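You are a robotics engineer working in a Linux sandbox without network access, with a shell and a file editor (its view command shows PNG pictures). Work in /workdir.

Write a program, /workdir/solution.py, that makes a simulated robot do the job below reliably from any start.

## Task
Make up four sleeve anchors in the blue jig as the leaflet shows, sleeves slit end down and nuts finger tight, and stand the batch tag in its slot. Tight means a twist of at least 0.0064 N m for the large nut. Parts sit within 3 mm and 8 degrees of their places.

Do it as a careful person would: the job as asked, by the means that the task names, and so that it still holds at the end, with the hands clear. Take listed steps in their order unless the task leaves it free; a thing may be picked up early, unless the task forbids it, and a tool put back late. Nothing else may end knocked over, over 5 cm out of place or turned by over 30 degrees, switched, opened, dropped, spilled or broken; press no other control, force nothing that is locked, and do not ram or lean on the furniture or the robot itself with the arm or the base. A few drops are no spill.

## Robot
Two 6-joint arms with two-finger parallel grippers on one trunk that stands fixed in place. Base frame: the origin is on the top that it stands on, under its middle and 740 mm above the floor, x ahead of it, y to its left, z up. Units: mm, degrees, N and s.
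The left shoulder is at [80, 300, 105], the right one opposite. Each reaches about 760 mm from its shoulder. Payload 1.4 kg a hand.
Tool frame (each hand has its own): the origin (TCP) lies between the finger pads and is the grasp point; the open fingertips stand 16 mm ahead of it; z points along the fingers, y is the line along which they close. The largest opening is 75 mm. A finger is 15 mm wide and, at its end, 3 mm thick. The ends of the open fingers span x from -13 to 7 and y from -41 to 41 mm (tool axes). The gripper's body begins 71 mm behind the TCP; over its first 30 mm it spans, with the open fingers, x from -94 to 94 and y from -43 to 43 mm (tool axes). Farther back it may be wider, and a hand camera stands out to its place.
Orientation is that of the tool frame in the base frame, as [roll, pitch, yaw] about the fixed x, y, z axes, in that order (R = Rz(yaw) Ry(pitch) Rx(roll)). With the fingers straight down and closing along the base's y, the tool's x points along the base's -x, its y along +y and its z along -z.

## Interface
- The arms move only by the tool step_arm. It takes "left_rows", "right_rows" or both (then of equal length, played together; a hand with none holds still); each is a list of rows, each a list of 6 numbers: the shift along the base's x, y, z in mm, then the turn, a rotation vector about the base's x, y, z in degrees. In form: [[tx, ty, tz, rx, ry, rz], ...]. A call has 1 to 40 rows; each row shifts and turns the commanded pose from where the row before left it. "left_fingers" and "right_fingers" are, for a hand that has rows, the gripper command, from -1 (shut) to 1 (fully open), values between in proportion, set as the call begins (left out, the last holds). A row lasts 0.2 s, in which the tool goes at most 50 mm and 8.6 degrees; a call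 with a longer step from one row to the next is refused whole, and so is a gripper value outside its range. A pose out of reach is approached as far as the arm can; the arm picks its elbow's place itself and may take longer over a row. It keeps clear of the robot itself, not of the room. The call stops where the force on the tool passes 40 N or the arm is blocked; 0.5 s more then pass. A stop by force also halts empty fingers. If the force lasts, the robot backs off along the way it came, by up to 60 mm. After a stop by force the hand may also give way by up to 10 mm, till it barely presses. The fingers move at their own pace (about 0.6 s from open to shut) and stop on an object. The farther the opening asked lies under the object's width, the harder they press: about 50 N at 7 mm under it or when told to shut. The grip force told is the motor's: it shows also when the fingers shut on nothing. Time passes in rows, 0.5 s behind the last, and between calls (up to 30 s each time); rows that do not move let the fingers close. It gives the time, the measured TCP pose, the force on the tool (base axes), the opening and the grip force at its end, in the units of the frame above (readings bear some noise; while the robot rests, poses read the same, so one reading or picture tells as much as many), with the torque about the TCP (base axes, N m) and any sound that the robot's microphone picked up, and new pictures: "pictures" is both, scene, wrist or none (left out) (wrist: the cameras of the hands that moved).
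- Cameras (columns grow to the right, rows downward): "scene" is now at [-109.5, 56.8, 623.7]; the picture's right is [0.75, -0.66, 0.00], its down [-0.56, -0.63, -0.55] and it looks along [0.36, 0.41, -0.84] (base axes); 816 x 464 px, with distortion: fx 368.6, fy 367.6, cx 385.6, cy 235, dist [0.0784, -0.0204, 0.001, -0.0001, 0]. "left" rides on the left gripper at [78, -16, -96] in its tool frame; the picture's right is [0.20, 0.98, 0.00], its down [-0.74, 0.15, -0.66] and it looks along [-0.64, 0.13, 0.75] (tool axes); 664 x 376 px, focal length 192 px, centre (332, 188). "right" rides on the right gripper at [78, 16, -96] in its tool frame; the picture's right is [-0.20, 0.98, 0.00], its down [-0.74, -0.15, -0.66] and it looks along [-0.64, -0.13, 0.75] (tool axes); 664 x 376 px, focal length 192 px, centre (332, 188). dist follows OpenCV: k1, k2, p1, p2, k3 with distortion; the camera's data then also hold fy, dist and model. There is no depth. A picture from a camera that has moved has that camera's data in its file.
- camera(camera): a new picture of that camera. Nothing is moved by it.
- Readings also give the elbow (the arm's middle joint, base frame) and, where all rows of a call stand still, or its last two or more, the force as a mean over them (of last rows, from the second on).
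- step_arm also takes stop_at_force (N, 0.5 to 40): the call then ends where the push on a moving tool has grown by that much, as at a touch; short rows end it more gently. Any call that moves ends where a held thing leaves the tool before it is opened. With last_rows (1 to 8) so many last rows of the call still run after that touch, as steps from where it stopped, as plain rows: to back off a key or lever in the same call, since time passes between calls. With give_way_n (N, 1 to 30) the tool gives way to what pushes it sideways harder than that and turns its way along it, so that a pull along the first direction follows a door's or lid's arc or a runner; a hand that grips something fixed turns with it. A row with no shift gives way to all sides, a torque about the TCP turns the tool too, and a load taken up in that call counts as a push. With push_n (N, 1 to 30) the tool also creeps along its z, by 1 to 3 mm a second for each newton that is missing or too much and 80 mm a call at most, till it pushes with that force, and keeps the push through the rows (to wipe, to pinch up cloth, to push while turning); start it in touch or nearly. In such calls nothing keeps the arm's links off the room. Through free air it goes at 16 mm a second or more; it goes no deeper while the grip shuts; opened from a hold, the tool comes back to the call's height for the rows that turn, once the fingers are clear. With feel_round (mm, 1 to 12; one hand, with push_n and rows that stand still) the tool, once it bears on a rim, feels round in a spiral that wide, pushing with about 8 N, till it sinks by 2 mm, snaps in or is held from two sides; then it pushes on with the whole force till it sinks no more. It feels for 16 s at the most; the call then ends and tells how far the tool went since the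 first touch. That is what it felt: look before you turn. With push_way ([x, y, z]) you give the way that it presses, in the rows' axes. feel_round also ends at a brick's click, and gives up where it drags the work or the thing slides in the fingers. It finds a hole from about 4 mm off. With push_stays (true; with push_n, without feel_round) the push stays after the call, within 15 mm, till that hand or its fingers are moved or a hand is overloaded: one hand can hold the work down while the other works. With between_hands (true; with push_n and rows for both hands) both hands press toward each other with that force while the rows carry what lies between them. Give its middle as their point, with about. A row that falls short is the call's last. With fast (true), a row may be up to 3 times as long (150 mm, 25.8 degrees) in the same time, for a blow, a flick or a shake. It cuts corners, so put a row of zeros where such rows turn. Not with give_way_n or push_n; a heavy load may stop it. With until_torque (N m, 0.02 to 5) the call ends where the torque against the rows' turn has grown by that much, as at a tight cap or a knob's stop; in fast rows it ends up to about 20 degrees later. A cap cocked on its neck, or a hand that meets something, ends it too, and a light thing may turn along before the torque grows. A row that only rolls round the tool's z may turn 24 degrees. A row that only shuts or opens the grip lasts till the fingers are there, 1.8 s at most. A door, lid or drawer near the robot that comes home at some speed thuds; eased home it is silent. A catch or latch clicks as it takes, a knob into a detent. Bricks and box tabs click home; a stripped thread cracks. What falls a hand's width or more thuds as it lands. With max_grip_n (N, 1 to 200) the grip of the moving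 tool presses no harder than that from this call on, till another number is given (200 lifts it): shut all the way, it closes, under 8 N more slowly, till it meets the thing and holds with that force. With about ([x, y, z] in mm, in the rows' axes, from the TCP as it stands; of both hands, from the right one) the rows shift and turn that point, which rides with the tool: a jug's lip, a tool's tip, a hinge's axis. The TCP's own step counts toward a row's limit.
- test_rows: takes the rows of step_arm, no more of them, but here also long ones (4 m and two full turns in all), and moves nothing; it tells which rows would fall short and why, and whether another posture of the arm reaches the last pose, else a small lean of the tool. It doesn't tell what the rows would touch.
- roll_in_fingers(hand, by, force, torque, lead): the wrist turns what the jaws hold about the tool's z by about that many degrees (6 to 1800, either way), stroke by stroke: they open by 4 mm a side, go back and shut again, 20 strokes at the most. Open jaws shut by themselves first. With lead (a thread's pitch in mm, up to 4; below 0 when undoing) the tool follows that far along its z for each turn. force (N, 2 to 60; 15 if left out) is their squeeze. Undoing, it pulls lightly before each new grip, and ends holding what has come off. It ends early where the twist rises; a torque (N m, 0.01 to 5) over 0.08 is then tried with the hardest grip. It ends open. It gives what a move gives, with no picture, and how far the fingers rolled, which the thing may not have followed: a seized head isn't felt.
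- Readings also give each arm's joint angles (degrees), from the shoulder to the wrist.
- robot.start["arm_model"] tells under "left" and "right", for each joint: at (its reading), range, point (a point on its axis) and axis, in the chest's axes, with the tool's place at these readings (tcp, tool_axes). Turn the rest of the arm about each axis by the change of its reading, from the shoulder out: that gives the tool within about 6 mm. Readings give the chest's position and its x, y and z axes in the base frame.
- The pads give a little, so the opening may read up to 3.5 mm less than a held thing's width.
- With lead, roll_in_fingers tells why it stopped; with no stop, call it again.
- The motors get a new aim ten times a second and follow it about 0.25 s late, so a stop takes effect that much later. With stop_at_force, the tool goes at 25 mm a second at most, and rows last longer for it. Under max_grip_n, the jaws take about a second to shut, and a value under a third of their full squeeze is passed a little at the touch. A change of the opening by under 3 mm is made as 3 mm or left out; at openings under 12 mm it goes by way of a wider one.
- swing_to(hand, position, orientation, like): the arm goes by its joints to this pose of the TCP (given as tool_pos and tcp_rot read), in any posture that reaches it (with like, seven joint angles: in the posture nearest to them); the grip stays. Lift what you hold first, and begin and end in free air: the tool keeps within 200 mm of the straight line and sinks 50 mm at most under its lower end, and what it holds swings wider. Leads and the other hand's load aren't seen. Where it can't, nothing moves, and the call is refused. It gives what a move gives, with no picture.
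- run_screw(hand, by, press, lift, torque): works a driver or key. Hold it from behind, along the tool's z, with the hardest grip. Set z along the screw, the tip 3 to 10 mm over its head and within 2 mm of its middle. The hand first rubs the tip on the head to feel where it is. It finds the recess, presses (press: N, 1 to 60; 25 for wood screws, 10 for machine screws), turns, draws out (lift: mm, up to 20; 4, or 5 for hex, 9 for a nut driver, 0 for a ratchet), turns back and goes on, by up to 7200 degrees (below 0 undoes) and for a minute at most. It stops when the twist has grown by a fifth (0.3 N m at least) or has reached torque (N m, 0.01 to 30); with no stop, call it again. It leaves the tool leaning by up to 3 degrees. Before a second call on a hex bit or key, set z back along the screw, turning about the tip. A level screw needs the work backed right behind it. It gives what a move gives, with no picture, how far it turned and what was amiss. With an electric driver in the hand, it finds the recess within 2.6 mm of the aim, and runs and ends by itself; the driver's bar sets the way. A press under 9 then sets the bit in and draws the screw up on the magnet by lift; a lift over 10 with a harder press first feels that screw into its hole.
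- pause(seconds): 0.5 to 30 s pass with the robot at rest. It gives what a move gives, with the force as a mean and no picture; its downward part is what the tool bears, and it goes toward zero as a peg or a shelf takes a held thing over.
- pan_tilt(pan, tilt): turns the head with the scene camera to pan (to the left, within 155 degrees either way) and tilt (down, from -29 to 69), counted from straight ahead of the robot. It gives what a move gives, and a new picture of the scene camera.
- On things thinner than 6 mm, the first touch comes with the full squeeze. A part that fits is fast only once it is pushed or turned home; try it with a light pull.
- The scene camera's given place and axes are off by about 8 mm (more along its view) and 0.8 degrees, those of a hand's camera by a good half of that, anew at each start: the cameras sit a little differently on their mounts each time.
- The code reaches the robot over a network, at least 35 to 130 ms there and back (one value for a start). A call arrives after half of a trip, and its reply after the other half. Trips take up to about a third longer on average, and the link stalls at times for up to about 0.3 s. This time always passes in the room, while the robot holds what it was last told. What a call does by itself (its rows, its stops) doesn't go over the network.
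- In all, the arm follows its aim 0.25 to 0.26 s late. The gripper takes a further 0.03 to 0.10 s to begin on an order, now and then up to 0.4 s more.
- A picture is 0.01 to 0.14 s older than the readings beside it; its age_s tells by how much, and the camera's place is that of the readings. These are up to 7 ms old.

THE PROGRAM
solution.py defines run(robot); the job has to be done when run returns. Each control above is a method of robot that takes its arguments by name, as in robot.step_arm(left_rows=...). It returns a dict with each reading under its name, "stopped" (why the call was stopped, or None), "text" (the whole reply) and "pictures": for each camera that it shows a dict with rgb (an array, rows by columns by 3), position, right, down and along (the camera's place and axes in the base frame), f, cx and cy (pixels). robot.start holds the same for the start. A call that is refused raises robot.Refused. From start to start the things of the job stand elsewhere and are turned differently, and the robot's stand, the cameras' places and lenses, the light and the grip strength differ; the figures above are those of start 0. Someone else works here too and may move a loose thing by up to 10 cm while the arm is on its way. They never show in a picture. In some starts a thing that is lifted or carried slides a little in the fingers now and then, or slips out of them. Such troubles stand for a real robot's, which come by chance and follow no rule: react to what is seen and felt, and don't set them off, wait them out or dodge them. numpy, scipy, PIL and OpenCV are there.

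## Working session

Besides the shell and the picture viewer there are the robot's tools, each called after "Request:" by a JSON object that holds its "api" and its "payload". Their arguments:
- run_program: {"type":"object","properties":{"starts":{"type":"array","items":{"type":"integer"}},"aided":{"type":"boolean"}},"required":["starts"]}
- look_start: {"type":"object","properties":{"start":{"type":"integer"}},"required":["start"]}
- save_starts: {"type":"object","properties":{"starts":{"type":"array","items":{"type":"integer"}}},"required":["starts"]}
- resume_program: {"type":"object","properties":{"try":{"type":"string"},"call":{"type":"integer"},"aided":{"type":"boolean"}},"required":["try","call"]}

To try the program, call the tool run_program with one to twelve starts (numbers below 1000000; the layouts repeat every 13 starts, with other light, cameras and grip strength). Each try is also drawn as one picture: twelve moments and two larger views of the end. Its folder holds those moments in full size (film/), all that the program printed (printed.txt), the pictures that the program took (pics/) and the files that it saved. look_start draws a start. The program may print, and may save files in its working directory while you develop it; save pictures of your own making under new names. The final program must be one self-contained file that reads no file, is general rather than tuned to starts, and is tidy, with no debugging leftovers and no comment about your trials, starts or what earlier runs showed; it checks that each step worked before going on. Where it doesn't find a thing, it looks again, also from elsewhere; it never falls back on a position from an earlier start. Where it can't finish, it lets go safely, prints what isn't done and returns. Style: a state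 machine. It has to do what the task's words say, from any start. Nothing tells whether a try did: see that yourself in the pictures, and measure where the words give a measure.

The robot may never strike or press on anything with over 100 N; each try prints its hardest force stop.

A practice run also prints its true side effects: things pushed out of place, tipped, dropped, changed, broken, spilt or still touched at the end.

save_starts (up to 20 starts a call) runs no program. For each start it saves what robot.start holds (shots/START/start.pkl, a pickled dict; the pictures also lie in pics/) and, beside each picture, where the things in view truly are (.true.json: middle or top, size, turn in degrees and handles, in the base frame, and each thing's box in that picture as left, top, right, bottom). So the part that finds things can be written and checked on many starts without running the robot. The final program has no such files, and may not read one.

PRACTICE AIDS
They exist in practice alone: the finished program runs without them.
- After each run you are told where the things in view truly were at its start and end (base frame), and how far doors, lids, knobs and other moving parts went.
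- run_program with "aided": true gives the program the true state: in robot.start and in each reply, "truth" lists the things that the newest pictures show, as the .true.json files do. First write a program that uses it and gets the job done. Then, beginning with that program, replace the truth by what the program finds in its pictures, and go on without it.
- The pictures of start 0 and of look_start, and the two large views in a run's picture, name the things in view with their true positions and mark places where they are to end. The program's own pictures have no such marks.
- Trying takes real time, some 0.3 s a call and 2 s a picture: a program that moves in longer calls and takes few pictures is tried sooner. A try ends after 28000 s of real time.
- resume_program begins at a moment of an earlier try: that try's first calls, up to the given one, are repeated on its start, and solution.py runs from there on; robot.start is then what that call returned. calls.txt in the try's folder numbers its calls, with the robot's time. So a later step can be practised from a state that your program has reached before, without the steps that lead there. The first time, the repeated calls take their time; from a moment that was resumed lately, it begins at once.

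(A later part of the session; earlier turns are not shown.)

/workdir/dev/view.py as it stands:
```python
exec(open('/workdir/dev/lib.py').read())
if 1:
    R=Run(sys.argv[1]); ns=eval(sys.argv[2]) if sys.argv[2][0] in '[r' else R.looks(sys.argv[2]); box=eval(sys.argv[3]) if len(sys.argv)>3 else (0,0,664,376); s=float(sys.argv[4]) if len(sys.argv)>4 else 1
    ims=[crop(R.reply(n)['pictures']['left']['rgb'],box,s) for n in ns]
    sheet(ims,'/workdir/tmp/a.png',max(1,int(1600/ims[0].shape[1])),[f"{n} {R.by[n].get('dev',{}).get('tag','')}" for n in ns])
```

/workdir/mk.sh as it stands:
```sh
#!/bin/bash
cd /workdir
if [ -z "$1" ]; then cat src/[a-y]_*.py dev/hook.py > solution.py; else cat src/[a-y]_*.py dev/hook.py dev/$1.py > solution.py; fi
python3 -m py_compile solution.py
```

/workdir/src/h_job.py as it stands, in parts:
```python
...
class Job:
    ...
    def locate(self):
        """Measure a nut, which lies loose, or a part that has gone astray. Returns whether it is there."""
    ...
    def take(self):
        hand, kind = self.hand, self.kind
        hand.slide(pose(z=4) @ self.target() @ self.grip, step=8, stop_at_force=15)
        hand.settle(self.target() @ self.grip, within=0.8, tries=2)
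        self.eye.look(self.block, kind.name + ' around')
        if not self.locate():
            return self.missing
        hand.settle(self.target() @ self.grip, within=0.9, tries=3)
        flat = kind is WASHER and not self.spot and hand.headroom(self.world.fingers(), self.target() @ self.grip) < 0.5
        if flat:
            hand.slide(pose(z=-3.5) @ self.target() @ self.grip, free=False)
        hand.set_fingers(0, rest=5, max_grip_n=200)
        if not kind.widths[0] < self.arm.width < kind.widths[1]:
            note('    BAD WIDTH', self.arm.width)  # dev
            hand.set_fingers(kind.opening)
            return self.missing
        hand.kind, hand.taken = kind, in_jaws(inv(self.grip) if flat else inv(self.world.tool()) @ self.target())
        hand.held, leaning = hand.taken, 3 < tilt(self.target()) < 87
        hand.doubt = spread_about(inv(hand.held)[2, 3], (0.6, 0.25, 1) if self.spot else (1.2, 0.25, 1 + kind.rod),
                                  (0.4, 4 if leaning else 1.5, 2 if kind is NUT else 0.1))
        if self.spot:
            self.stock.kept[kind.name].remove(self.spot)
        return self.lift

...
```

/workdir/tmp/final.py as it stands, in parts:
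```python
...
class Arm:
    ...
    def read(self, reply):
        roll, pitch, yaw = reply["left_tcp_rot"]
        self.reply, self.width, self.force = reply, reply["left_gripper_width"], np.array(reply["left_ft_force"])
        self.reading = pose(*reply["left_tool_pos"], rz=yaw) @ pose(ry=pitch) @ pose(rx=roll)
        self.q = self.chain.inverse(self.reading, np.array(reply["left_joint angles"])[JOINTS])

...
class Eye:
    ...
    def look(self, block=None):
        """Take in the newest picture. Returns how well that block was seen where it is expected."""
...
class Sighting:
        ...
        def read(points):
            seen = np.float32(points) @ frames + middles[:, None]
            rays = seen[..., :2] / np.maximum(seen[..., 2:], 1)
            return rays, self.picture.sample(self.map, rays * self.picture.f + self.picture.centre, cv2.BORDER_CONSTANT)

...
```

View /workdir/tmp/a.png

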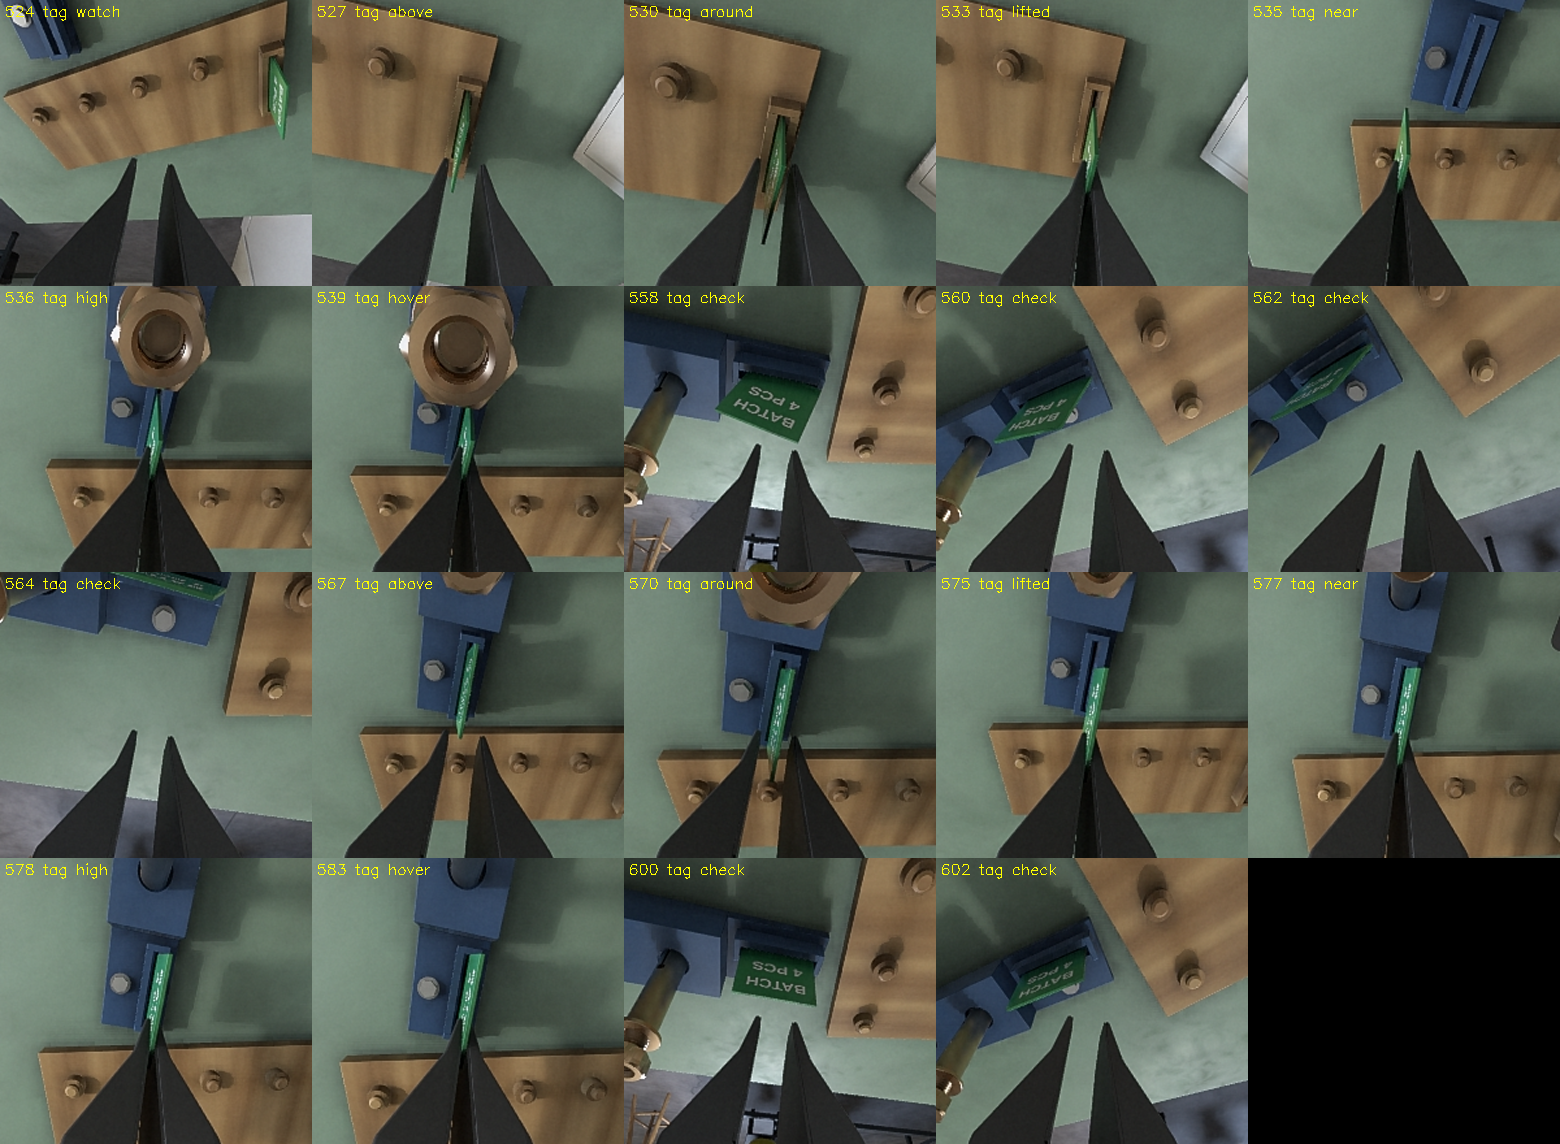

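```bash
cd /workdir; python3 dev/view.py 031_start65 "[478,481,500,519]" "(232,100,200,180)" 2
```

```text
(no output)
```

View /workdir/tmp/a.png

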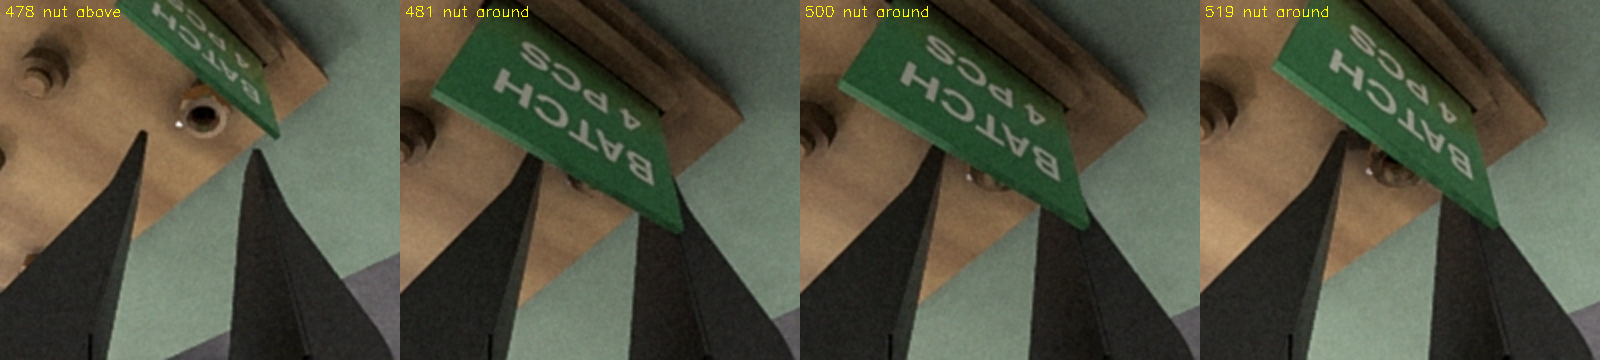

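```bash
cd /workdir; python3 - <<'E'
p='src/h_job.py'; s=open(p).read()
s=s.replace('''        self.eye.look(self.block, kind.name + ' around')
        if not self.locate():
''','''        self.eye.look(self.block, kind.name + ' around')
        if not self.locate() and kind.rod:
''')
open(p,'w').write(s)
E
./mk.sh x6
```

```text
(no output)
```

Request:
{"api": "run_program", "payload": {"starts": [72,74,75,77,81,82,86,89], "aided": true}}

```text
start 72: the program ran to its end; ended at 860 s after 616 calls; force stops 0; side effects: none; picture: runs/032_start72/film.png
truly, at the start (base frame, mm): long anchor bolt middle [289.0, 32.0, 58.0], turned 87.0 degrees; long slit sleeve middle [286.0, -28.0, 46.0], turned 97.0 degrees; large washer middle [284.0, 590.0, 24.0], turned 111.0 degrees; long anchor bolt middle [233.0, 35.0, 58.0], turned 87.0 degrees; long slit sleeve middle [231.0, -25.0, 46.0], turned 62.0 degrees; large washer middle [231.0, 570.0, 24.0], turned 111.0 degrees; long anchor bolt middle [177.0, 37.0, 58.0], turned 87.0 degrees; long slit sleeve middle [175.0, -23.0, 46.0], turned 122.0 degrees; large washer middle [179.0, 549.0, 24.0], turned 111.0 degrees; long anchor bolt middle [121.0, 40.0, 58.0], turned 87.0 degrees; long slit sleeve middle [119.0, -20.0, 46.0], turned 87.0 degrees; large washer middle [127.0, 529.0, 24.0], turned 111.0 degrees; batch tag middle [63.0, 534.0, 42.0], turned 111.0 degrees; large nut middle [263.0, 642.0, 19.0], turned 111.0 degrees; large nut middle [211.0, 622.0, 19.0], turned 124.0 degrees; large nut middle [159.0, 602.0, 19.0], turned 137.0 degrees
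truly, at the end (base frame, mm): long slit sleeve middle [215.0, 226.0, 57.0], turned 173.0 degrees; large washer middle [215.0, 226.0, 96.0], turned 43.0 degrees; long slit sleeve middle [215.0, 394.0, 57.0], turned 107.0 degrees; large washer middle [215.0, 395.0, 96.0], turned 86.0 degrees; long slit sleeve middle [215.0, 282.0, 57.0], turned -127.0 degrees; large washer middle [215.0, 281.0, 96.0], turned 39.0 degrees; long slit sleeve middle [215.0, 338.0, 57.0], turned 133.0 degrees; large washer middle [215.0, 338.0, 96.0], turned 53.0 degrees; large nut middle [215.0, 226.0, 112.0], turned -85.0 degrees; large nut middle [215.0, 394.0, 112.0], turned 29.0 degrees; large nut middle [215.0, 282.0, 112.0], turned -6.0 degrees; large nut middle [215.0, 338.0, 112.0], turned 13.0 degrees; red box middle [215.0, -280.0, 21.0], turned -176.0 degrees; counter tray right front ear middle [307.0, -474.0, 2.0], turned to 0.0 degrees (shut 90.0, open 0.0); counter tray right inner wall middle [215.0, -406.0, 2.0], turned to 0.0 degrees (shut 90.0, open 0.0); counter tray right outer wall middle [215.0, -470.0, 2.0], turned to 0.0 degrees (shut 90.0, open 0.0)
truly, parts that move: counter tray right front ear turns from 90 (shut) to 0 (open) degrees: 0 at the start, 0 to 0 on the way, 0 at the end; counter tray right inner wall turns from 90 (shut) to 0 (open) degrees: 0 at the start, 0 to 0 on the way, 0 at the end; counter tray right outer wall turns from 90 (shut) to 0 (open) degrees: 0 at the start, 0 to 0 on the way, 0 at the end

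start 74: the program ran to its end; ended at 887 s after 618 calls; force stops 0; side effects: none; picture: runs/032_start74/film.png
truly, at the start (base frame, mm): long anchor bolt middle [315.0, 175.0, 58.0], turned 125.0 degrees; long slit sleeve middle [349.0, 126.0, 46.0], turned 135.0 degrees; large washer middle [315.0, 630.0, 24.0], turned 122.0 degrees; long anchor bolt middle [269.0, 143.0, 58.0], turned 125.0 degrees; long slit sleeve middle [303.0, 94.0, 46.0], turned 100.0 degrees; large washer middle [268.0, 601.0, 24.0], turned 122.0 degrees; long anchor bolt middle [222.0, 112.0, 58.0], turned 125.0 degrees; long slit sleeve middle [256.0, 62.0, 46.0], turned 160.0 degrees; large washer middle [220.0, 571.0, 24.0], turned 122.0 degrees; long anchor bolt middle [176.0, 80.0, 58.0], turned 125.0 degrees; long slit sleeve middle [210.0, 30.0, 46.0], turned 125.0 degrees; large washer middle [172.0, 542.0, 24.0], turned 122.0 degrees; batch tag middle [108.0, 535.0, 42.0], turned 122.0 degrees; large nut middle [286.0, 678.0, 19.0], turned 122.0 degrees; large nut middle [238.0, 648.0, 19.0], turned 135.0 degrees; large nut middle [190.0, 619.0, 19.0], turned 148.0 degrees
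truly, at the end (base frame, mm): long slit sleeve middle [215.0, 226.0, 57.0], turned -179.0 degrees; large washer middle [215.0, 226.0, 96.0], turned 39.0 degrees; long slit sleeve middle [215.0, 394.0, 57.0], turned 121.0 degrees; large washer middle [215.0, 395.0, 96.0], turned 94.0 degrees; long slit sleeve middle [215.0, 338.0, 57.0], turned 179.0 degrees; large washer middle [215.0, 283.0, 96.0], turned 57.0 degrees; long slit sleeve middle [215.0, 282.0, 57.0], turned -146.0 degrees; large washer middle [215.0, 337.0, 96.0], turned 62.0 degrees; large nut middle [215.0, 226.0, 112.0], turned -27.0 degrees; large nut middle [215.0, 394.0, 112.0], turned 31.0 degrees; large nut middle [215.0, 282.0, 112.0], turned -8.0 degrees; large nut middle [215.0, 338.0, 112.0], turned 12.0 degrees; red box middle [215.0, -280.0, 21.0], turned -176.0 degrees; counter tray right front ear middle [307.0, -474.0, 2.0], turned to 0.0 degrees (shut 90.0, open 0.0); counter tray right inner wall middle [215.0, -406.0, 2.0], turned to 0.0 degrees (shut 90.0, open 0.0); counter tray right wall top middle [215.0, -438.0, 2.0], turned to 0.0 degrees (shut 90.0, open 0.0)
truly, parts that move: counter tray right front ear turns from 90 (shut) to 0 (open) degrees: 0 at the start, 0 to 0 on the way, 0 at the end; counter tray right inner wall turns from 90 (shut) to 0 (open) degrees: 0 at the start, 0 to 0 on the way, 0 at the end; counter tray right wall top turns from 90 (shut) to 0 (open) degrees: 0 at the start, 0 to 0 on the way, 0 at the end

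start 75: the program ran to its end; ended at 876 s after 608 calls; force stops 0; side effects: none; picture: runs/032_start75/film.png
truly, at the start (base frame, mm): long anchor bolt middle [318.0, 127.0, 58.0], turned 87.0 degrees; long slit sleeve middle [315.0, 67.0, 46.0], turned 97.0 degrees; large washer middle [314.0, 673.0, 24.0], turned 116.0 degrees; long anchor bolt middle [262.0, 130.0, 58.0], turned 87.0 degrees; long slit sleeve middle [259.0, 70.0, 46.0], turned 62.0 degrees; large washer middle [263.0, 648.0, 24.0], turned 116.0 degrees; long anchor bolt middle [206.0, 133.0, 58.0], turned 87.0 degrees; long slit sleeve middle [203.0, 74.0, 46.0], turned 122.0 degrees; large washer middle [213.0, 624.0, 24.0], turned 116.0 degrees; long anchor bolt middle [150.0, 137.0, 58.0], turned 87.0 degrees; long slit sleeve middle [147.0, 77.0, 46.0], turned 87.0 degrees; large washer middle [163.0, 599.0, 24.0], turned 116.0 degrees; batch tag middle [98.0, 599.0, 42.0], turned 116.0 degrees; large nut middle [289.0, 723.0, 19.0], turned 116.0 degrees; large nut middle [239.0, 699.0, 19.0], turned 129.0 degrees; large nut middle [189.0, 674.0, 19.0], turned 142.0 degrees
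truly, at the end (base frame, mm): long slit sleeve middle [216.0, 226.0, 57.0], turned 154.0 degrees; large washer middle [215.0, 226.0, 96.0], turned 42.0 degrees; long slit sleeve middle [215.0, 394.0, 57.0], turned 94.0 degrees; large washer middle [214.0, 394.0, 96.0], turned 89.0 degrees; long slit sleeve middle [215.0, 282.0, 57.0], turned -147.0 degrees; large washer middle [215.0, 282.0, 96.0], turned 46.0 degrees; long slit sleeve middle [215.0, 338.0, 57.0], turned 122.0 degrees; large washer middle [216.0, 338.0, 96.0], turned 59.0 degrees; large nut middle [215.0, 226.0, 112.0], turned -85.0 degrees; large nut middle [215.0, 394.0, 112.0], turned -31.0 degrees; large nut middle [215.0, 282.0, 112.0], turned -6.0 degrees; large nut middle [215.0, 338.0, 112.0], turned 12.0 degrees; red box middle [215.0, -280.0, 21.0], turned -176.0 degrees; counter tray right front ear middle [307.0, -474.0, 2.0], turned to 0.0 degrees (shut 90.0, open 0.0); counter tray right inner wall middle [215.0, -406.0, 2.0], turned to 0.0 degrees (shut 90.0, open 0.0); counter tray right wall top middle [215.0, -438.0, 2.0], turned to 0.0 degrees (shut 90.0, open 0.0)
truly, parts that move: counter tray right front ear turns from 90 (shut) to 0 (open) degrees: 0 at the start, 0 to 0 on the way, 0 at the end; counter tray right inner wall turns from 90 (shut) to 0 (open) degrees: 0 at the start, 0 to 0 on the way, 0 at the end; counter tray right wall top turns from 90 (shut) to 0 (open) degrees: 0 at the start, 0 to 0 on the way, 0 at the end

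start 77: the program ran to its end; ended at 936 s after 611 calls; force stops 0; side effects: none; picture: runs/032_start77/film.png
truly, at the start (base frame, mm): long anchor bolt middle [349.0, 44.0, 58.0], turned 106.0 degrees; long slit sleeve middle [366.0, -14.0, 46.0], turned 116.0 degrees; large washer middle [325.0, 533.0, 24.0], turned 113.0 degrees; long anchor bolt middle [296.0, 28.0, 58.0], turned 106.0 degrees; long slit sleeve middle [312.0, -29.0, 46.0], turned 81.0 degrees; large washer middle [274.0, 511.0, 24.0], turned 113.0 degrees; long anchor bolt middle [242.0, 13.0, 58.0], turned 106.0 degrees; long slit sleeve middle [258.0, -45.0, 46.0], turned 141.0 degrees; large washer middle [222.0, 489.0, 24.0], turned 113.0 degrees; long anchor bolt middle [188.0, -2.0, 58.0], turned 106.0 degrees; long slit sleeve middle [204.0, -60.0, 46.0], turned 106.0 degrees; large washer middle [171.0, 467.0, 24.0], turned 113.0 degrees; batch tag middle [106.0, 470.0, 42.0], turned 113.0 degrees; large nut middle [303.0, 584.0, 19.0], turned 113.0 degrees; large nut middle [252.0, 562.0, 19.0], turned 126.0 degrees; large nut middle [200.0, 540.0, 19.0], turned 139.0 degrees
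truly, at the end (base frame, mm): long slit sleeve middle [215.0, 126.0, 57.0], turned 150.0 degrees; large washer middle [215.0, 125.0, 96.0], turned -12.0 degrees; long slit sleeve middle [215.0, 294.0, 57.0], turned 173.0 degrees; large washer middle [215.0, 293.0, 96.0], turned 64.0 degrees; long slit sleeve middle [215.0, 182.0, 57.0], turned -154.0 degrees; large washer middle [216.0, 182.0, 96.0], turned 29.0 degrees; long slit sleeve middle [215.0, 238.0, 57.0], turned -162.0 degrees; large washer middle [215.0, 238.0, 96.0], turned 45.0 degrees; batch tag middle [204.0, 360.0, 36.0], turned 90.0 degrees; large nut middle [215.0, 126.0, 112.0], turned -47.0 degrees; large nut middle [215.0, 293.0, 112.0], turned -2.0 degrees; large nut middle [215.0, 182.0, 112.0], turned -36.0 degrees; large nut middle [215.0, 238.0, 112.0], turned -21.0 degrees; red box middle [215.0, -380.0, 21.0], turned -176.0 degrees; counter tray right inner wall middle [215.0, -506.0, 2.0], turned to 0.0 degrees (shut 90.0, open 0.0); nut and washer holder middle [216.0, 516.0, 14.0], turned 113.0 degrees
truly, parts that move: counter tray right inner wall turns from 90 (shut) to 0 (open) degrees: 0 at the start, 0 to 0 on the way, 0 at the end

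start 81: the program ran to its end; ended at 817 s after 564 calls; force stops 0; side effects: none; picture: runs/032_start81/film.png
truly, at the start (base frame, mm): long anchor bolt middle [270.0, 123.0, 58.0], turned 84.0 degrees; long slit sleeve middle [264.0, 64.0, 46.0], turned 94.0 degrees; large washer middle [295.0, 560.0, 24.0], turned 87.0 degrees; long anchor bolt middle [215.0, 129.0, 58.0], turned 84.0 degrees; long slit sleeve middle [208.0, 69.0, 46.0], turned 59.0 degrees; large washer middle [239.0, 563.0, 24.0], turned 87.0 degrees; long anchor bolt middle [159.0, 135.0, 58.0], turned 84.0 degrees; long slit sleeve middle [153.0, 75.0, 46.0], turned 119.0 degrees; large washer middle [183.0, 566.0, 24.0], turned 87.0 degrees; long anchor bolt middle [103.0, 141.0, 58.0], turned 84.0 degrees; long slit sleeve middle [97.0, 81.0, 46.0], turned 84.0 degrees; large washer middle [127.0, 568.0, 24.0], turned 87.0 degrees; batch tag middle [70.0, 599.0, 42.0], turned 87.0 degrees; large nut middle [297.0, 616.0, 19.0], turned 87.0 degrees; large nut middle [241.0, 619.0, 19.0], turned 100.0 degrees; large nut middle [185.0, 622.0, 19.0], turned 113.0 degrees
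truly, at the end (base frame, mm): long slit sleeve middle [215.0, 226.0, 57.0], turned 160.0 degrees; large washer middle [215.0, 225.0, 96.0], turned 11.0 degrees; long slit sleeve middle [215.0, 394.0, 57.0], turned 97.0 degrees; large washer middle [215.0, 393.0, 96.0], turned 62.0 degrees; long slit sleeve middle [215.0, 282.0, 57.0], turned -139.0 degrees; large washer middle [215.0, 282.0, 96.0], turned 19.0 degrees; long slit sleeve middle [215.0, 338.0, 57.0], turned 147.0 degrees; large washer middle [215.0, 338.0, 96.0], turned 37.0 degrees; large nut middle [215.0, 226.0, 112.0], turned -84.0 degrees; large nut middle [215.0, 394.0, 112.0], turned -31.0 degrees; large nut middle [215.0, 282.0, 112.0], turned -66.0 degrees; large nut middle [215.0, 338.0, 112.0], turned -46.0 degrees; red box middle [215.0, -280.0, 21.0], turned -176.0 degrees; counter tray right front ear middle [307.0, -474.0, 2.0], turned to 0.0 degrees (shut 90.0, open 0.0); counter tray right inner wall middle [215.0, -406.0, 2.0], turned to 0.0 degrees (shut 90.0, open 0.0); counter tray right wall top middle [215.0, -438.0, 2.0], turned to 0.0 degrees (shut 90.0, open 0.0)
truly, parts that move: counter tray right front ear turns from 90 (shut) to 0 (open) degrees: 0 at the start, 0 to 0 on the way, 0 at the end; counter tray right inner wall turns from 90 (shut) to 0 (open) degrees: 0 at the start, 0 to 0 on the way, 0 at the end; counter tray right wall top turns from 90 (shut) to 0 (open) degrees: 0 at the start, 0 to 0 on the way, 0 at the end

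start 82: the program ran to its end; ended at 942 s after 915 calls; force stops 0; side effects: none; picture: runs/032_start82/film.png
truly, at the start (base frame, mm): long anchor bolt middle [317.0, -90.0, 58.0], turned 81.0 degrees; long slit sleeve middle [308.0, -149.0, 46.0], turned 91.0 degrees; large washer middle [293.0, 465.0, 24.0], turned 89.0 degrees; long anchor bolt middle [262.0, -81.0, 58.0], turned 81.0 degrees; long slit sleeve middle [252.0, -140.0, 46.0], turned 56.0 degrees; long anchor bolt middle [207.0, -71.0, 58.0], turned 81.0 degrees; long slit sleeve middle [197.0, -131.0, 46.0], turned 116.0 degrees; large washer middle [181.0, 468.0, 24.0], turned 89.0 degrees; long anchor bolt middle [152.0, -62.0, 58.0], turned 81.0 degrees; long slit sleeve middle [142.0, -122.0, 46.0], turned 81.0 degrees; large washer middle [125.0, 469.0, 24.0], turned 89.0 degrees; batch tag middle [68.0, 499.0, 42.0], turned 89.0 degrees; large nut middle [294.0, 521.0, 19.0], turned 89.0 degrees; large nut middle [238.0, 523.0, 19.0], turned 102.0 degrees; large nut middle [182.0, 524.0, 19.0], turned 115.0 degrees; large nut middle [126.0, 525.0, 19.0], turned 128.0 degrees
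truly, at the end (base frame, mm): long anchor bolt middle [165.0, 76.0, 58.0], turned 113.0 degrees; long slit sleeve middle [165.0, 76.0, 57.0], turned 127.0 degrees; large washer middle [165.0, 76.0, 96.0], turned -16.0 degrees; long anchor bolt middle [165.0, 244.0, 58.0], turned 144.0 degrees; long slit sleeve middle [165.0, 244.0, 57.0], turned 123.0 degrees; large washer middle [166.0, 244.0, 96.0], turned 54.0 degrees; long anchor bolt middle [165.0, 132.0, 58.0], turned 128.0 degrees; long slit sleeve middle [165.0, 132.0, 57.0], turned 170.0 degrees; large washer middle [165.0, 133.0, 96.0], turned -39.0 degrees; long anchor bolt middle [165.0, 188.0, 58.0], turned 148.0 degrees; long slit sleeve middle [165.0, 188.0, 57.0], turned 153.0 degrees; large washer middle [165.0, 188.0, 96.0], turned -56.0 degrees; batch tag middle [155.0, 310.0, 36.0], turned 90.0 degrees; large nut middle [165.0, 76.0, 112.0], turned -128.0 degrees; large nut middle [165.0, 244.0, 112.0], turned -93.0 degrees; large nut middle [165.0, 132.0, 112.0], turned -122.0 degrees

start 86: the program ran to its end; ended at 897 s after 616 calls; force stops 0; side effects: none; picture: runs/032_start86/film.png
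truly, at the start (base frame, mm): long anchor bolt middle [323.0, 21.0, 58.0], turned 123.0 degrees; long slit sleeve middle [356.0, -29.0, 46.0], turned 133.0 degrees; large washer middle [195.0, 462.0, 24.0], turned 58.0 degrees; long anchor bolt middle [276.0, -10.0, 58.0], turned 123.0 degrees; long slit sleeve middle [309.0, -60.0, 46.0], turned 98.0 degrees; large washer middle [147.0, 491.0, 24.0], turned 58.0 degrees; long anchor bolt middle [230.0, -41.0, 58.0], turned 123.0 degrees; long slit sleeve middle [263.0, -91.0, 46.0], turned 158.0 degrees; large washer middle [99.0, 521.0, 24.0], turned 58.0 degrees; long anchor bolt middle [183.0, -71.0, 58.0], turned 123.0 degrees; long slit sleeve middle [216.0, -122.0, 46.0], turned 123.0 degrees; large washer middle [52.0, 550.0, 24.0], turned 58.0 degrees; batch tag middle [17.0, 604.0, 42.0], turned 58.0 degrees; large nut middle [224.0, 509.0, 19.0], turned 58.0 degrees; large nut middle [177.0, 539.0, 19.0], turned 71.0 degrees; large nut middle [129.0, 568.0, 19.0], turned 84.0 degrees
truly, at the end (base frame, mm): long slit sleeve middle [215.0, 183.0, 57.0], turned -177.0 degrees; large washer middle [215.0, 239.0, 96.0], turned -13.0 degrees; long slit sleeve middle [215.0, 238.0, 57.0], turned 178.0 degrees; large washer middle [215.0, 182.0, 96.0], turned -60.0 degrees; long slit sleeve middle [216.0, 294.0, 57.0], turned -107.0 degrees; large washer middle [216.0, 294.0, 96.0], turned -30.0 degrees; long slit sleeve middle [215.0, 126.0, 57.0], turned -173.0 degrees; large washer middle [215.0, 127.0, 96.0], turned -73.0 degrees; batch tag middle [204.0, 360.0, 36.0], turned 90.0 degrees; large nut middle [215.0, 238.0, 112.0], turned -83.0 degrees; large nut middle [215.0, 182.0, 112.0], turned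 -99.0 degrees; large nut middle [215.0, 294.0, 112.0], turned -62.0 degrees; large nut middle [215.0, 126.0, 112.0], turned -110.0 degrees; red box middle [215.0, -380.0, 21.0], turned -176.0 degrees; drilled bolt holder middle [270.0, -50.0, 17.0], turned 123.0 degrees; counter tray right inner wall middle [215.0, -506.0, 2.0], turned to 0.0 degrees (shut 90.0, open 0.0)
truly, parts that move: counter tray right inner wall turns from 90 (shut) to 0 (open) degrees: 0 at the start, 0 to 0 on the way, 0 at the end

start 89: the program ran to its end; ended at 854 s after 566 calls; force stops 0; side effects: none; picture: runs/032_start89/film.png
truly, at the start (base frame, mm): long anchor bolt middle [246.0, 115.0, 58.0], turned 118.0 degrees; long slit sleeve middle [275.0, 62.0, 46.0], turned 128.0 degrees; large washer middle [264.0, 586.0, 24.0], turned 72.0 degrees; long anchor bolt middle [197.0, 88.0, 58.0], turned 118.0 degrees; long slit sleeve middle [226.0, 35.0, 46.0], turned 93.0 degrees; large washer middle [210.0, 604.0, 24.0], turned 72.0 degrees; long anchor bolt middle [148.0, 62.0, 58.0], turned 118.0 degrees; long slit sleeve middle [176.0, 9.0, 46.0], turned 153.0 degrees; large washer middle [157.0, 621.0, 24.0], turned 72.0 degrees; long anchor bolt middle [99.0, 35.0, 58.0], turned 118.0 degrees; long slit sleeve middle [127.0, -18.0, 46.0], turned 118.0 degrees; large washer middle [104.0, 638.0, 24.0], turned 72.0 degrees; batch tag middle [57.0, 682.0, 42.0], turned 72.0 degrees; large nut middle [281.0, 640.0, 19.0], turned 72.0 degrees; large nut middle [227.0, 657.0, 19.0], turned 85.0 degrees; large nut middle [174.0, 674.0, 19.0], turned 98.0 degrees
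truly, at the end (base frame, mm): long slit sleeve middle [215.0, 394.0, 57.0], turned 165.0 degrees; large washer middle [215.0, 225.0, 96.0], turned -1.0 degrees; long slit sleeve middle [215.0, 338.0, 57.0], turned 120.0 degrees; large washer middle [215.0, 281.0, 96.0], turned 12.0 degrees; long slit sleeve middle [215.0, 282.0, 57.0], turned -104.0 degrees; large washer middle [215.0, 338.0, 96.0], turned 13.0 degrees; long slit sleeve middle [215.0, 225.0, 57.0], turned -152.0 degrees; large nut middle [215.0, 226.0, 112.0], turned -85.0 degrees; large nut middle [215.0, 282.0, 112.0], turned -66.0 degrees; large nut middle [215.0, 338.0, 112.0], turned -45.0 degrees; red box middle [215.0, -280.0, 21.0], turned -176.0 degrees; counter tray right front ear middle [307.0, -474.0, 2.0], turned to 0.0 degrees (shut 90.0, open 0.0); counter tray right outer wall middle [215.0, -470.0, 2.0], turned to 0.0 degrees (shut 90.0, open 0.0); counter tray front wall middle [308.0, -590.0, 2.0], turned to 0.0 degrees (shut 90.0, open 0.0); drilled bolt holder middle [187.0, 49.0, 17.0], turned 118.0 degrees; counter tray middle [215.0, -590.0, 2.0], turned 90.0 degrees
truly, parts that move: counter tray right front ear turns from 90 (shut) to 0 (open) degrees: 0 at the start, 0 to 0 on the way, 0 at the end; counter tray right outer wall turns from 90 (shut) to 0 (open) degrees: 0 at the start, 0 to 0 on the way, 0 at the end; counter tray front wall turns from 90 (shut) to 0 (open) degrees: 0 at the start, 0 to 0 on the way, 0 at the end
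```

```bash
cd /workdir; N=6 dev/sum.sh runs/032_* | cut -c1-330 | grep -vE "twist|seat"; grep -E "MISSING|REFIT|RETRY|GIVEUP" runs/032_*/dev.txt; grep -h "pull [0-9]" runs/032_*/dev.txt | awk '{printf "%s ",$6}'; echo; grep -h "seated" runs/032_*/dev.txt | awk '{d=$2-$3; if (d>2.4||d<-2.4) print}'
```

```text
== runs/032_start72
   gauge min {'bolt': 0.69, 'sleeve': 0.73, 'washer': 0.72, 'nut': 0.56, 'tag': 0.65} jig [33, 45, 50] holder [54, 58, 59]
   inspect {'bolt': ['0.73:2.4', '0.70:1.0', '0.85:2.4', '0.85:1.0'], 'sleeve': ['0.63:2.5', '0.63:2.4', '0.74:2.3', '0.77:1.0'], 'washer': ['0.80:1.0', '0.73:1.1', '0.66:2.4', '0.61:1.0'], 'tag': ["0.94:-0.6  0.06  -0.43  -0.57   0.24   0.29 -89.98 ('TRUTH', [206.0, 460.0, 36.0], 90.0, 0)"]}
== runs/032_start74
RECOVER washer (0, -84) t 575.00
   slide bolt     gauge 0.77/51 21 [-0.36  0.13 -0.17  0.06  0.27  0.  ] other 0.72/58 22 [-1.32  0.19 -4.24  0.11  0.97 -0.  ] ('TRUTH', [2.5, 6.2, -0.2], 0)
   slide tag     gauge 0.39/32 1 [-0.09 -0.08  0.09 -0.05  0.18  0.  ] other 0.70/31 11 [-0.04 -0.13 -6.19 -0.07  0.05  0.  ] ('TRUTH', [-1.0, 5.9, -0.9], 0)
   gauge min {'bolt': 0.64, 'sleeve': 0.79, 'washer': 0.52, 'nut': 0.54, 'tag': 0.49} jig [33, 40, 42] holder [40, 42, 43]
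   inspect {'bolt': ['0.76:1.1', '0.63:1.0', '0.81:2.2', '0.81:0.9'], 'sleeve': ['0.62:-0.6', '0.64:2.4', '0.68:1.0', '0.74:1.0'], 'washer': ['0.68:1.0', '0.69:2.4', '0.55:2.5', '0.72:1.0'], 'tag': ["0.84:-0.6 -0.18   0.15  -0.56   0.54  -0.9  -90.1  ('TRUTH', [204.0, 461.0, 36.0], 90.0, 0)"]}
== runs/032_start75
   slide tag     gauge 0.77/39 16 [ 0.01 -0.05  0.55 -0.06  0.07  0.  ] other 0.81/37 17 [  0.01  -0.02 -17.95  -0.     0.07   0.  ] ('TRUTH', [-7.8, 0.2, -0.3], 0)
   gauge min {'bolt': 0.68, 'sleeve': 0.74, 'washer': 0.68, 'nut': 0.53, 'tag': 0.65} jig [43, 51, 51] holder [54, 56, 59]
   inspect {'bolt': ['0.79:2.3', '0.81:0.9', '0.83:2.3', '0.83:2.3'], 'sleeve': ['0.68:1.0', '0.65:1.1', '0.78:1.1', '0.73:2.4'], 'washer': ['0.72:2.5', '0.68:2.4', '0.68:1.0', '0.70:1.1'], 'tag': ["0.88:-0.5  0.19  -0.05  -0.46  -1.08   1.14 -90.12 ('TRUTH', [206.0, 460.0, 36.0], 90.0, 2)"]}
== runs/032_start77
    BAD WIDTH 0.00
    HEAL jig 0.43 0.60 [ 3.86 -0.73 -1.58 -0.26 -1.12  0.3 ]
   slide nut     gauge 0.71/42 15 [ 0.12  0.02 -3.33  0.01 -0.15 -0.12] other 0.70/42 15 [ 0.24  0.03 -3.56  0.01 -0.27 -0.13] ('TRUTH', [-8.6, 0.1, 1.1], 2)
   slide nut     gauge 0.70/42 15 [ 0.04  0.02 -3.18  0.01 -0.03 -0.09] other 0.70/42 15 [ 0.23  0.04 -3.52  0.01 -0.17 -0.13] ('TRUTH', [-8.8, 0.3, 0.8], 2)
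   slide tag     gauge 0.63/38 11 [-0.14 -0.04  0.04 -0.07  0.13 -0.  ] other 0.64/38 11 [-0.06  0.1  -6.09  0.11  0.01 -0.  ] ('TRUTH', [-6.7, -0.8, 0.1], 0)
   slide tag     gauge 0.48/39 5 [ 0.55 -0.18 -0.04 -0.12 -0.55  0.  ] other 0.61/41 10 [ 0.63 -0.13 -4.1  -0.06 -0.62  0.01] ('TRUTH', [-6.5, -0.8, -5.3], 4)
   slide tag     gauge 0.62/38 10 [ 0.44 -0.25 -4.34 -0.2  -0.57  0.  ] other 0.68/37 12 [ 0.29 -0.21 -6.02 -0.22 -0.36  0.  ] ('TRUTH', [-6.9, -1.5, -1.4], 3)
   slide tag     gauge 0.71/40 14 [ 0.32 -0.27 -4.59 -0.22 -0.43  0.  ] other 0.71/41 15 [ 0.17 -0.17 -6.04 -0.18 -0.25 -0.  ] ('TRUTH', [-6.6, -1.3, -1.3], 3)
   gauge min {'bolt': 0.71, 'sleeve': 0.83, 'washer': 0.62, 'nut': 0.59, 'tag': 0.61} jig [37, 45, 52] holder [56, 58, 63]
   inspect {'bolt': ['0.78:1.2', '0.86:2.5', '0.73:2.2', '0.87:2.2'], 'sleeve': ['0.72:1.1', '0.82:1.1', '0.69:2.5', '0.75:1.0'], 'washer': ['0.72:-0.4', '0.70:1.0', '0.76:1.0', '0.69:1.1'], 'tag': ["0.87:-0.5 -0.21  -0.24  -0.5    1.2   -0.23 -89.71 ('TRUTH', [204.0, 360.0, 36.0], 90.0, 0)"]}
== runs/032_start81
   slide tag     gauge 0.73/33 13 [-0.08 -0.19  0.31 -0.18  0.11 -0.  ] other 0.78/34 15 [ 0.12  0.19 -7.72  0.15 -0.03  0.  ] ('TRUTH', [-9.8, -3.9, 0.5], 0)
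   slide tag     gauge 0.61/20 5 [-0.07 -0.07  0.41 -0.09  0.13 -0.  ] other 0.84/19 9 [ 0.06 -0.02 -6.16  0.03 -0.09  0.  ] ('TRUTH', [-11.3, -3.3, 0.3], 0)
   gauge min {'bolt': 0.54, 'sleeve': 0.81, 'washer': 0.69, 'nut': 0.44, 'tag': 0.78} jig [34, 38, 40] holder [44, 50, 52]
   inspect {'bolt': ['0.69:2.3', '0.62:1.1', '0.84:2.4', '0.80:1.1'], 'sleeve': ['0.71:1.0', '0.64:2.5', '0.70:2.4', '0.74:2.4'], 'washer': ['0.68:1.0', '0.60:1.0', '0.62:1.0', '0.57:-0.5'], 'tag': ["0.92:-0.6 -0.07  -0.34  -0.56   0.62   0.03 -89.89 ('TRUTH', [205.0, 460.0, 36.0], 90.0, 0)"]}
== runs/032_start82
   slide tag     gauge 0.67/62 20 [-1.03  0.24  0.46  0.14  0.85 -0.  ] other 0.70/59 21 [-0.89  0.09  4.16  0.02  0.74 -0.  ] ('TRUTH', [12.6, -0.9, -1.4], 1)
   gauge min {'bolt': 0.73, 'sleeve': 0.77, 'washer': 0.59, 'nut': 0.54, 'tag': 0.6} jig [41, 42, 42] holder [57, 57, 59]
   inspect {'bolt': ['0.78:2.4', '0.72:2.3', '0.86:3.8', '0.67:2.4'], 'sleeve': ['0.74:2.4', '0.73:1.0', '0.75:2.5', '0.69:2.3'], 'washer': ['0.67:1.1', '0.71:1.0', '0.72:2.4', '0.66:2.5'], 'tag': ["0.71:-1.9  0.35   2.1   -1.95   2.82   2.86 -89.47 ('TRUTH', [155.0, 310.0, 36.0], 90.0, 0)"]}
== runs/032_start86
RECOVER washer (0, -28) t 522.30
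   slide sleeve     gauge 0.50/41 6 [ 0.06 -0.04  0.21 -0.04  0.01 -0.  ] other 0.70/61 21 [  0.95  -0.03 -23.65  -0.03  -0.79   0.  ] ('TRUTH', [8.4, -2.2, -25.4], 1)
   slide sleeve     gauge 0.75/62 25 [  1.23  -0.02 -23.22   0.    -1.06   0.  ] other 0.80/61 27 [  1.01  -0.03 -22.67   0.01  -1.14   0.  ] ('TRUTH', [11.2, -2.1, -1.4], 1)
   slide sleeve     gauge 0.83/62 30 [  1.13   0.03 -22.93   0.04  -1.06   0.  ] other 0.83/61 29 [  1.     0.01 -22.66   0.04  -1.15   0.  ] ('TRUTH', [11.6, -0.8, -2.2], 0)
   slide sleeve     gauge 0.73/62 24 [  0.59   0.   -23.13   0.01  -0.54  -0.  ] other 0.77/61 26 [  0.64  -0.01 -22.75   0.02  -0.76   0.  ] ('TRUTH', [11.1, -1.2, -2.5], 0)
   slide washer     gauge 0.61/35 9 [ 0.02  0.04 -3.62  0.01 -0.13 -0.  ] other 0.64/35 10 [ 0.08  0.04 -3.72  0.01 -0.22  0.  ] ('TRUTH', [6.3, 2.3, 3.0], 0)
   slide washer     gauge 0.55/35 7 [-0.01  0.05 -3.56  0.01 -0.08 -0.  ] other 0.58/35 8 [-0.37  0.03 -2.92  0.01  0.13 -0.  ] ('TRUTH', [6.7, 2.3, 2.5], 0)
   slide washer     gauge 0.64/35 10 [-0.04  0.05 -3.58  0.01 -0.23 -0.  ] other 0.64/35 10 [ 0.07  0.05 -3.72  0.01 -0.29 -0.  ] ('TRUTH', [6.3, 2.2, 3.6], 1)
   slide washer     gauge 0.62/35 9 [-0.01  0.05 -3.53  0.01 -0.22  0.  ] other 0.60/35 9 [-0.39  0.03 -2.97  0.01  0.04 -0.  ] ('TRUTH', [6.2, 1.6, 3.3], 0)
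   slide washer     gauge 0.61/35 9 [-0.02  0.05 -3.52  0.01 -0.25  0.  ] other 0.61/35 9 [ 0.09  0.05 -3.68  0.01 -0.32 -0.  ] ('TRUTH', [6.6, 2.3, 2.8], 0)
   gauge min {'bolt': 0.77, 'sleeve': 0.7, 'washer': 0.58, 'nut': 0.59, 'tag': 0.69} jig [40, 43, 50] holder [60, 64, 65]
   inspect {'bolt': ['0.85:2.4', '0.81:2.4', '0.69:2.3', '0.87:2.3'], 'sleeve': ['0.77:2.4', '0.82:1.1', '0.69:2.5', '0.78:1.1'], 'washer': ['0.68:1.0', '0.41:2.5', '0.72:1.0', '0.79:2.4', '0.71:1.1'], 'tag': ["0.91:-0.6 -0.26  -0.32  -0.61   1.6   -1.32 -89.9  ('TRUTH', [204.0, 360.0, 36.0], 90.0, 2)"]}
== runs/032_start89
   slide sleeve     gauge 0.54/38 7 [ 0.33 -0.15 -0.   -0.11 -0.31  0.  ] other 0.86/52 27 [  0.77  -0.17 -16.3   -0.09  -0.82  -0.  ] ('TRUTH', [-0.7, -2.8, -18.8], 0)
   slide sleeve     gauge 0.83/52 25 [  0.93  -0.12 -16.51  -0.06  -0.95   0.  ] other 0.81/52 24 [  0.82  -0.13 -16.34  -0.07  -0.86  -0.  ] ('TRUTH', [1.8, -3.4, -1.8], 0)
   slide sleeve     gauge 0.83/52 25 [  0.9   -0.07 -16.57  -0.04  -0.91   0.  ] other 0.81/52 24 [  0.75  -0.09 -16.35  -0.05  -0.81   0.  ] ('TRUTH', [2.1, -2.6, -2.4], 1)
   slide sleeve     gauge 0.77/52 22 [  0.61  -0.04 -16.73  -0.01  -0.6    0.  ] other 0.74/52 21 [  0.51  -0.05 -16.44  -0.02  -0.56  -0.  ] ('TRUTH', [1.2, -3.6, -2.2], 0)
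   slide tag     gauge 0.62/35 10 [ 0.04 -0.11  0.04 -0.12 -0.14 -0.  ] other 0.78/37 16 [ 0.2  -0.06 -4.1  -0.06 -0.34 -0.  ] ('TRUTH', [3.0, -3.8, -5.6], 2)
   slide tag     gauge 0.61/37 10 [ 0.05 -0.18 -4.3  -0.18 -0.19 -0.  ] other 0.71/36 13 [  0.28   0.04 -12.     0.04  -0.35   0.  ] ('TRUTH', [3.1, -4.0, -0.6], 2)
   slide tag     gauge 0.70/37 13 [  0.28   0.01 -12.06   0.02  -0.38   0.  ] other 0.71/37 14 [  0.28   0.01 -12.04   0.02  -0.37   0.  ] ('TRUTH', [3.8, -3.7, 7.1], 3)
   gauge min {'bolt': 0.72, 'sleeve': 0.75, 'washer': 0.73, 'nut': 0.5, 'tag': 0.71} jig [46, 46, 51] holder [58, 59, 61]
   inspect {'bolt': ['0.71:2.4', '0.75:1.0', '0.87:2.4', '0.85:1.1'], 'sleeve': ['0.64:1.1', '0.60:2.5', '0.68:1.1', '0.67:2.4'], 'washer': ['0.81:0.9', '0.71:1.0', '0.77:1.0', '0.68:1.0'], 'tag': ["0.91:-0.5 -0.12  -0.37  -0.54   0.92  -0.16 -89.76 ('TRUTH', [204.0, 460.0, 36.0], 90.0, 0)"]}
runs/032_start74/dev.txt:RETRY washer (0, -84) t 575.00
runs/032_start77/dev.txt:MISSING nut (0, 84) t 739.10
runs/032_start86/dev.txt:RETRY washer (0, -28) t 522.30
11.97 10.55 13.68 13.48 9.05 10.46 11.97 12.00 15.05 12.19 12.17 12.05 13.56 13.57 12.05 13.48 10.65 12.09 12.09 12.04 10.55 10.60 13.55 12.12 12.16 12.03 13.62 13.58 15.06 13.57 13.56 15.00 
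    seated 1.62 9
    seated 1.32 9
    seated 91.40 95
    seated 1.42 9
```

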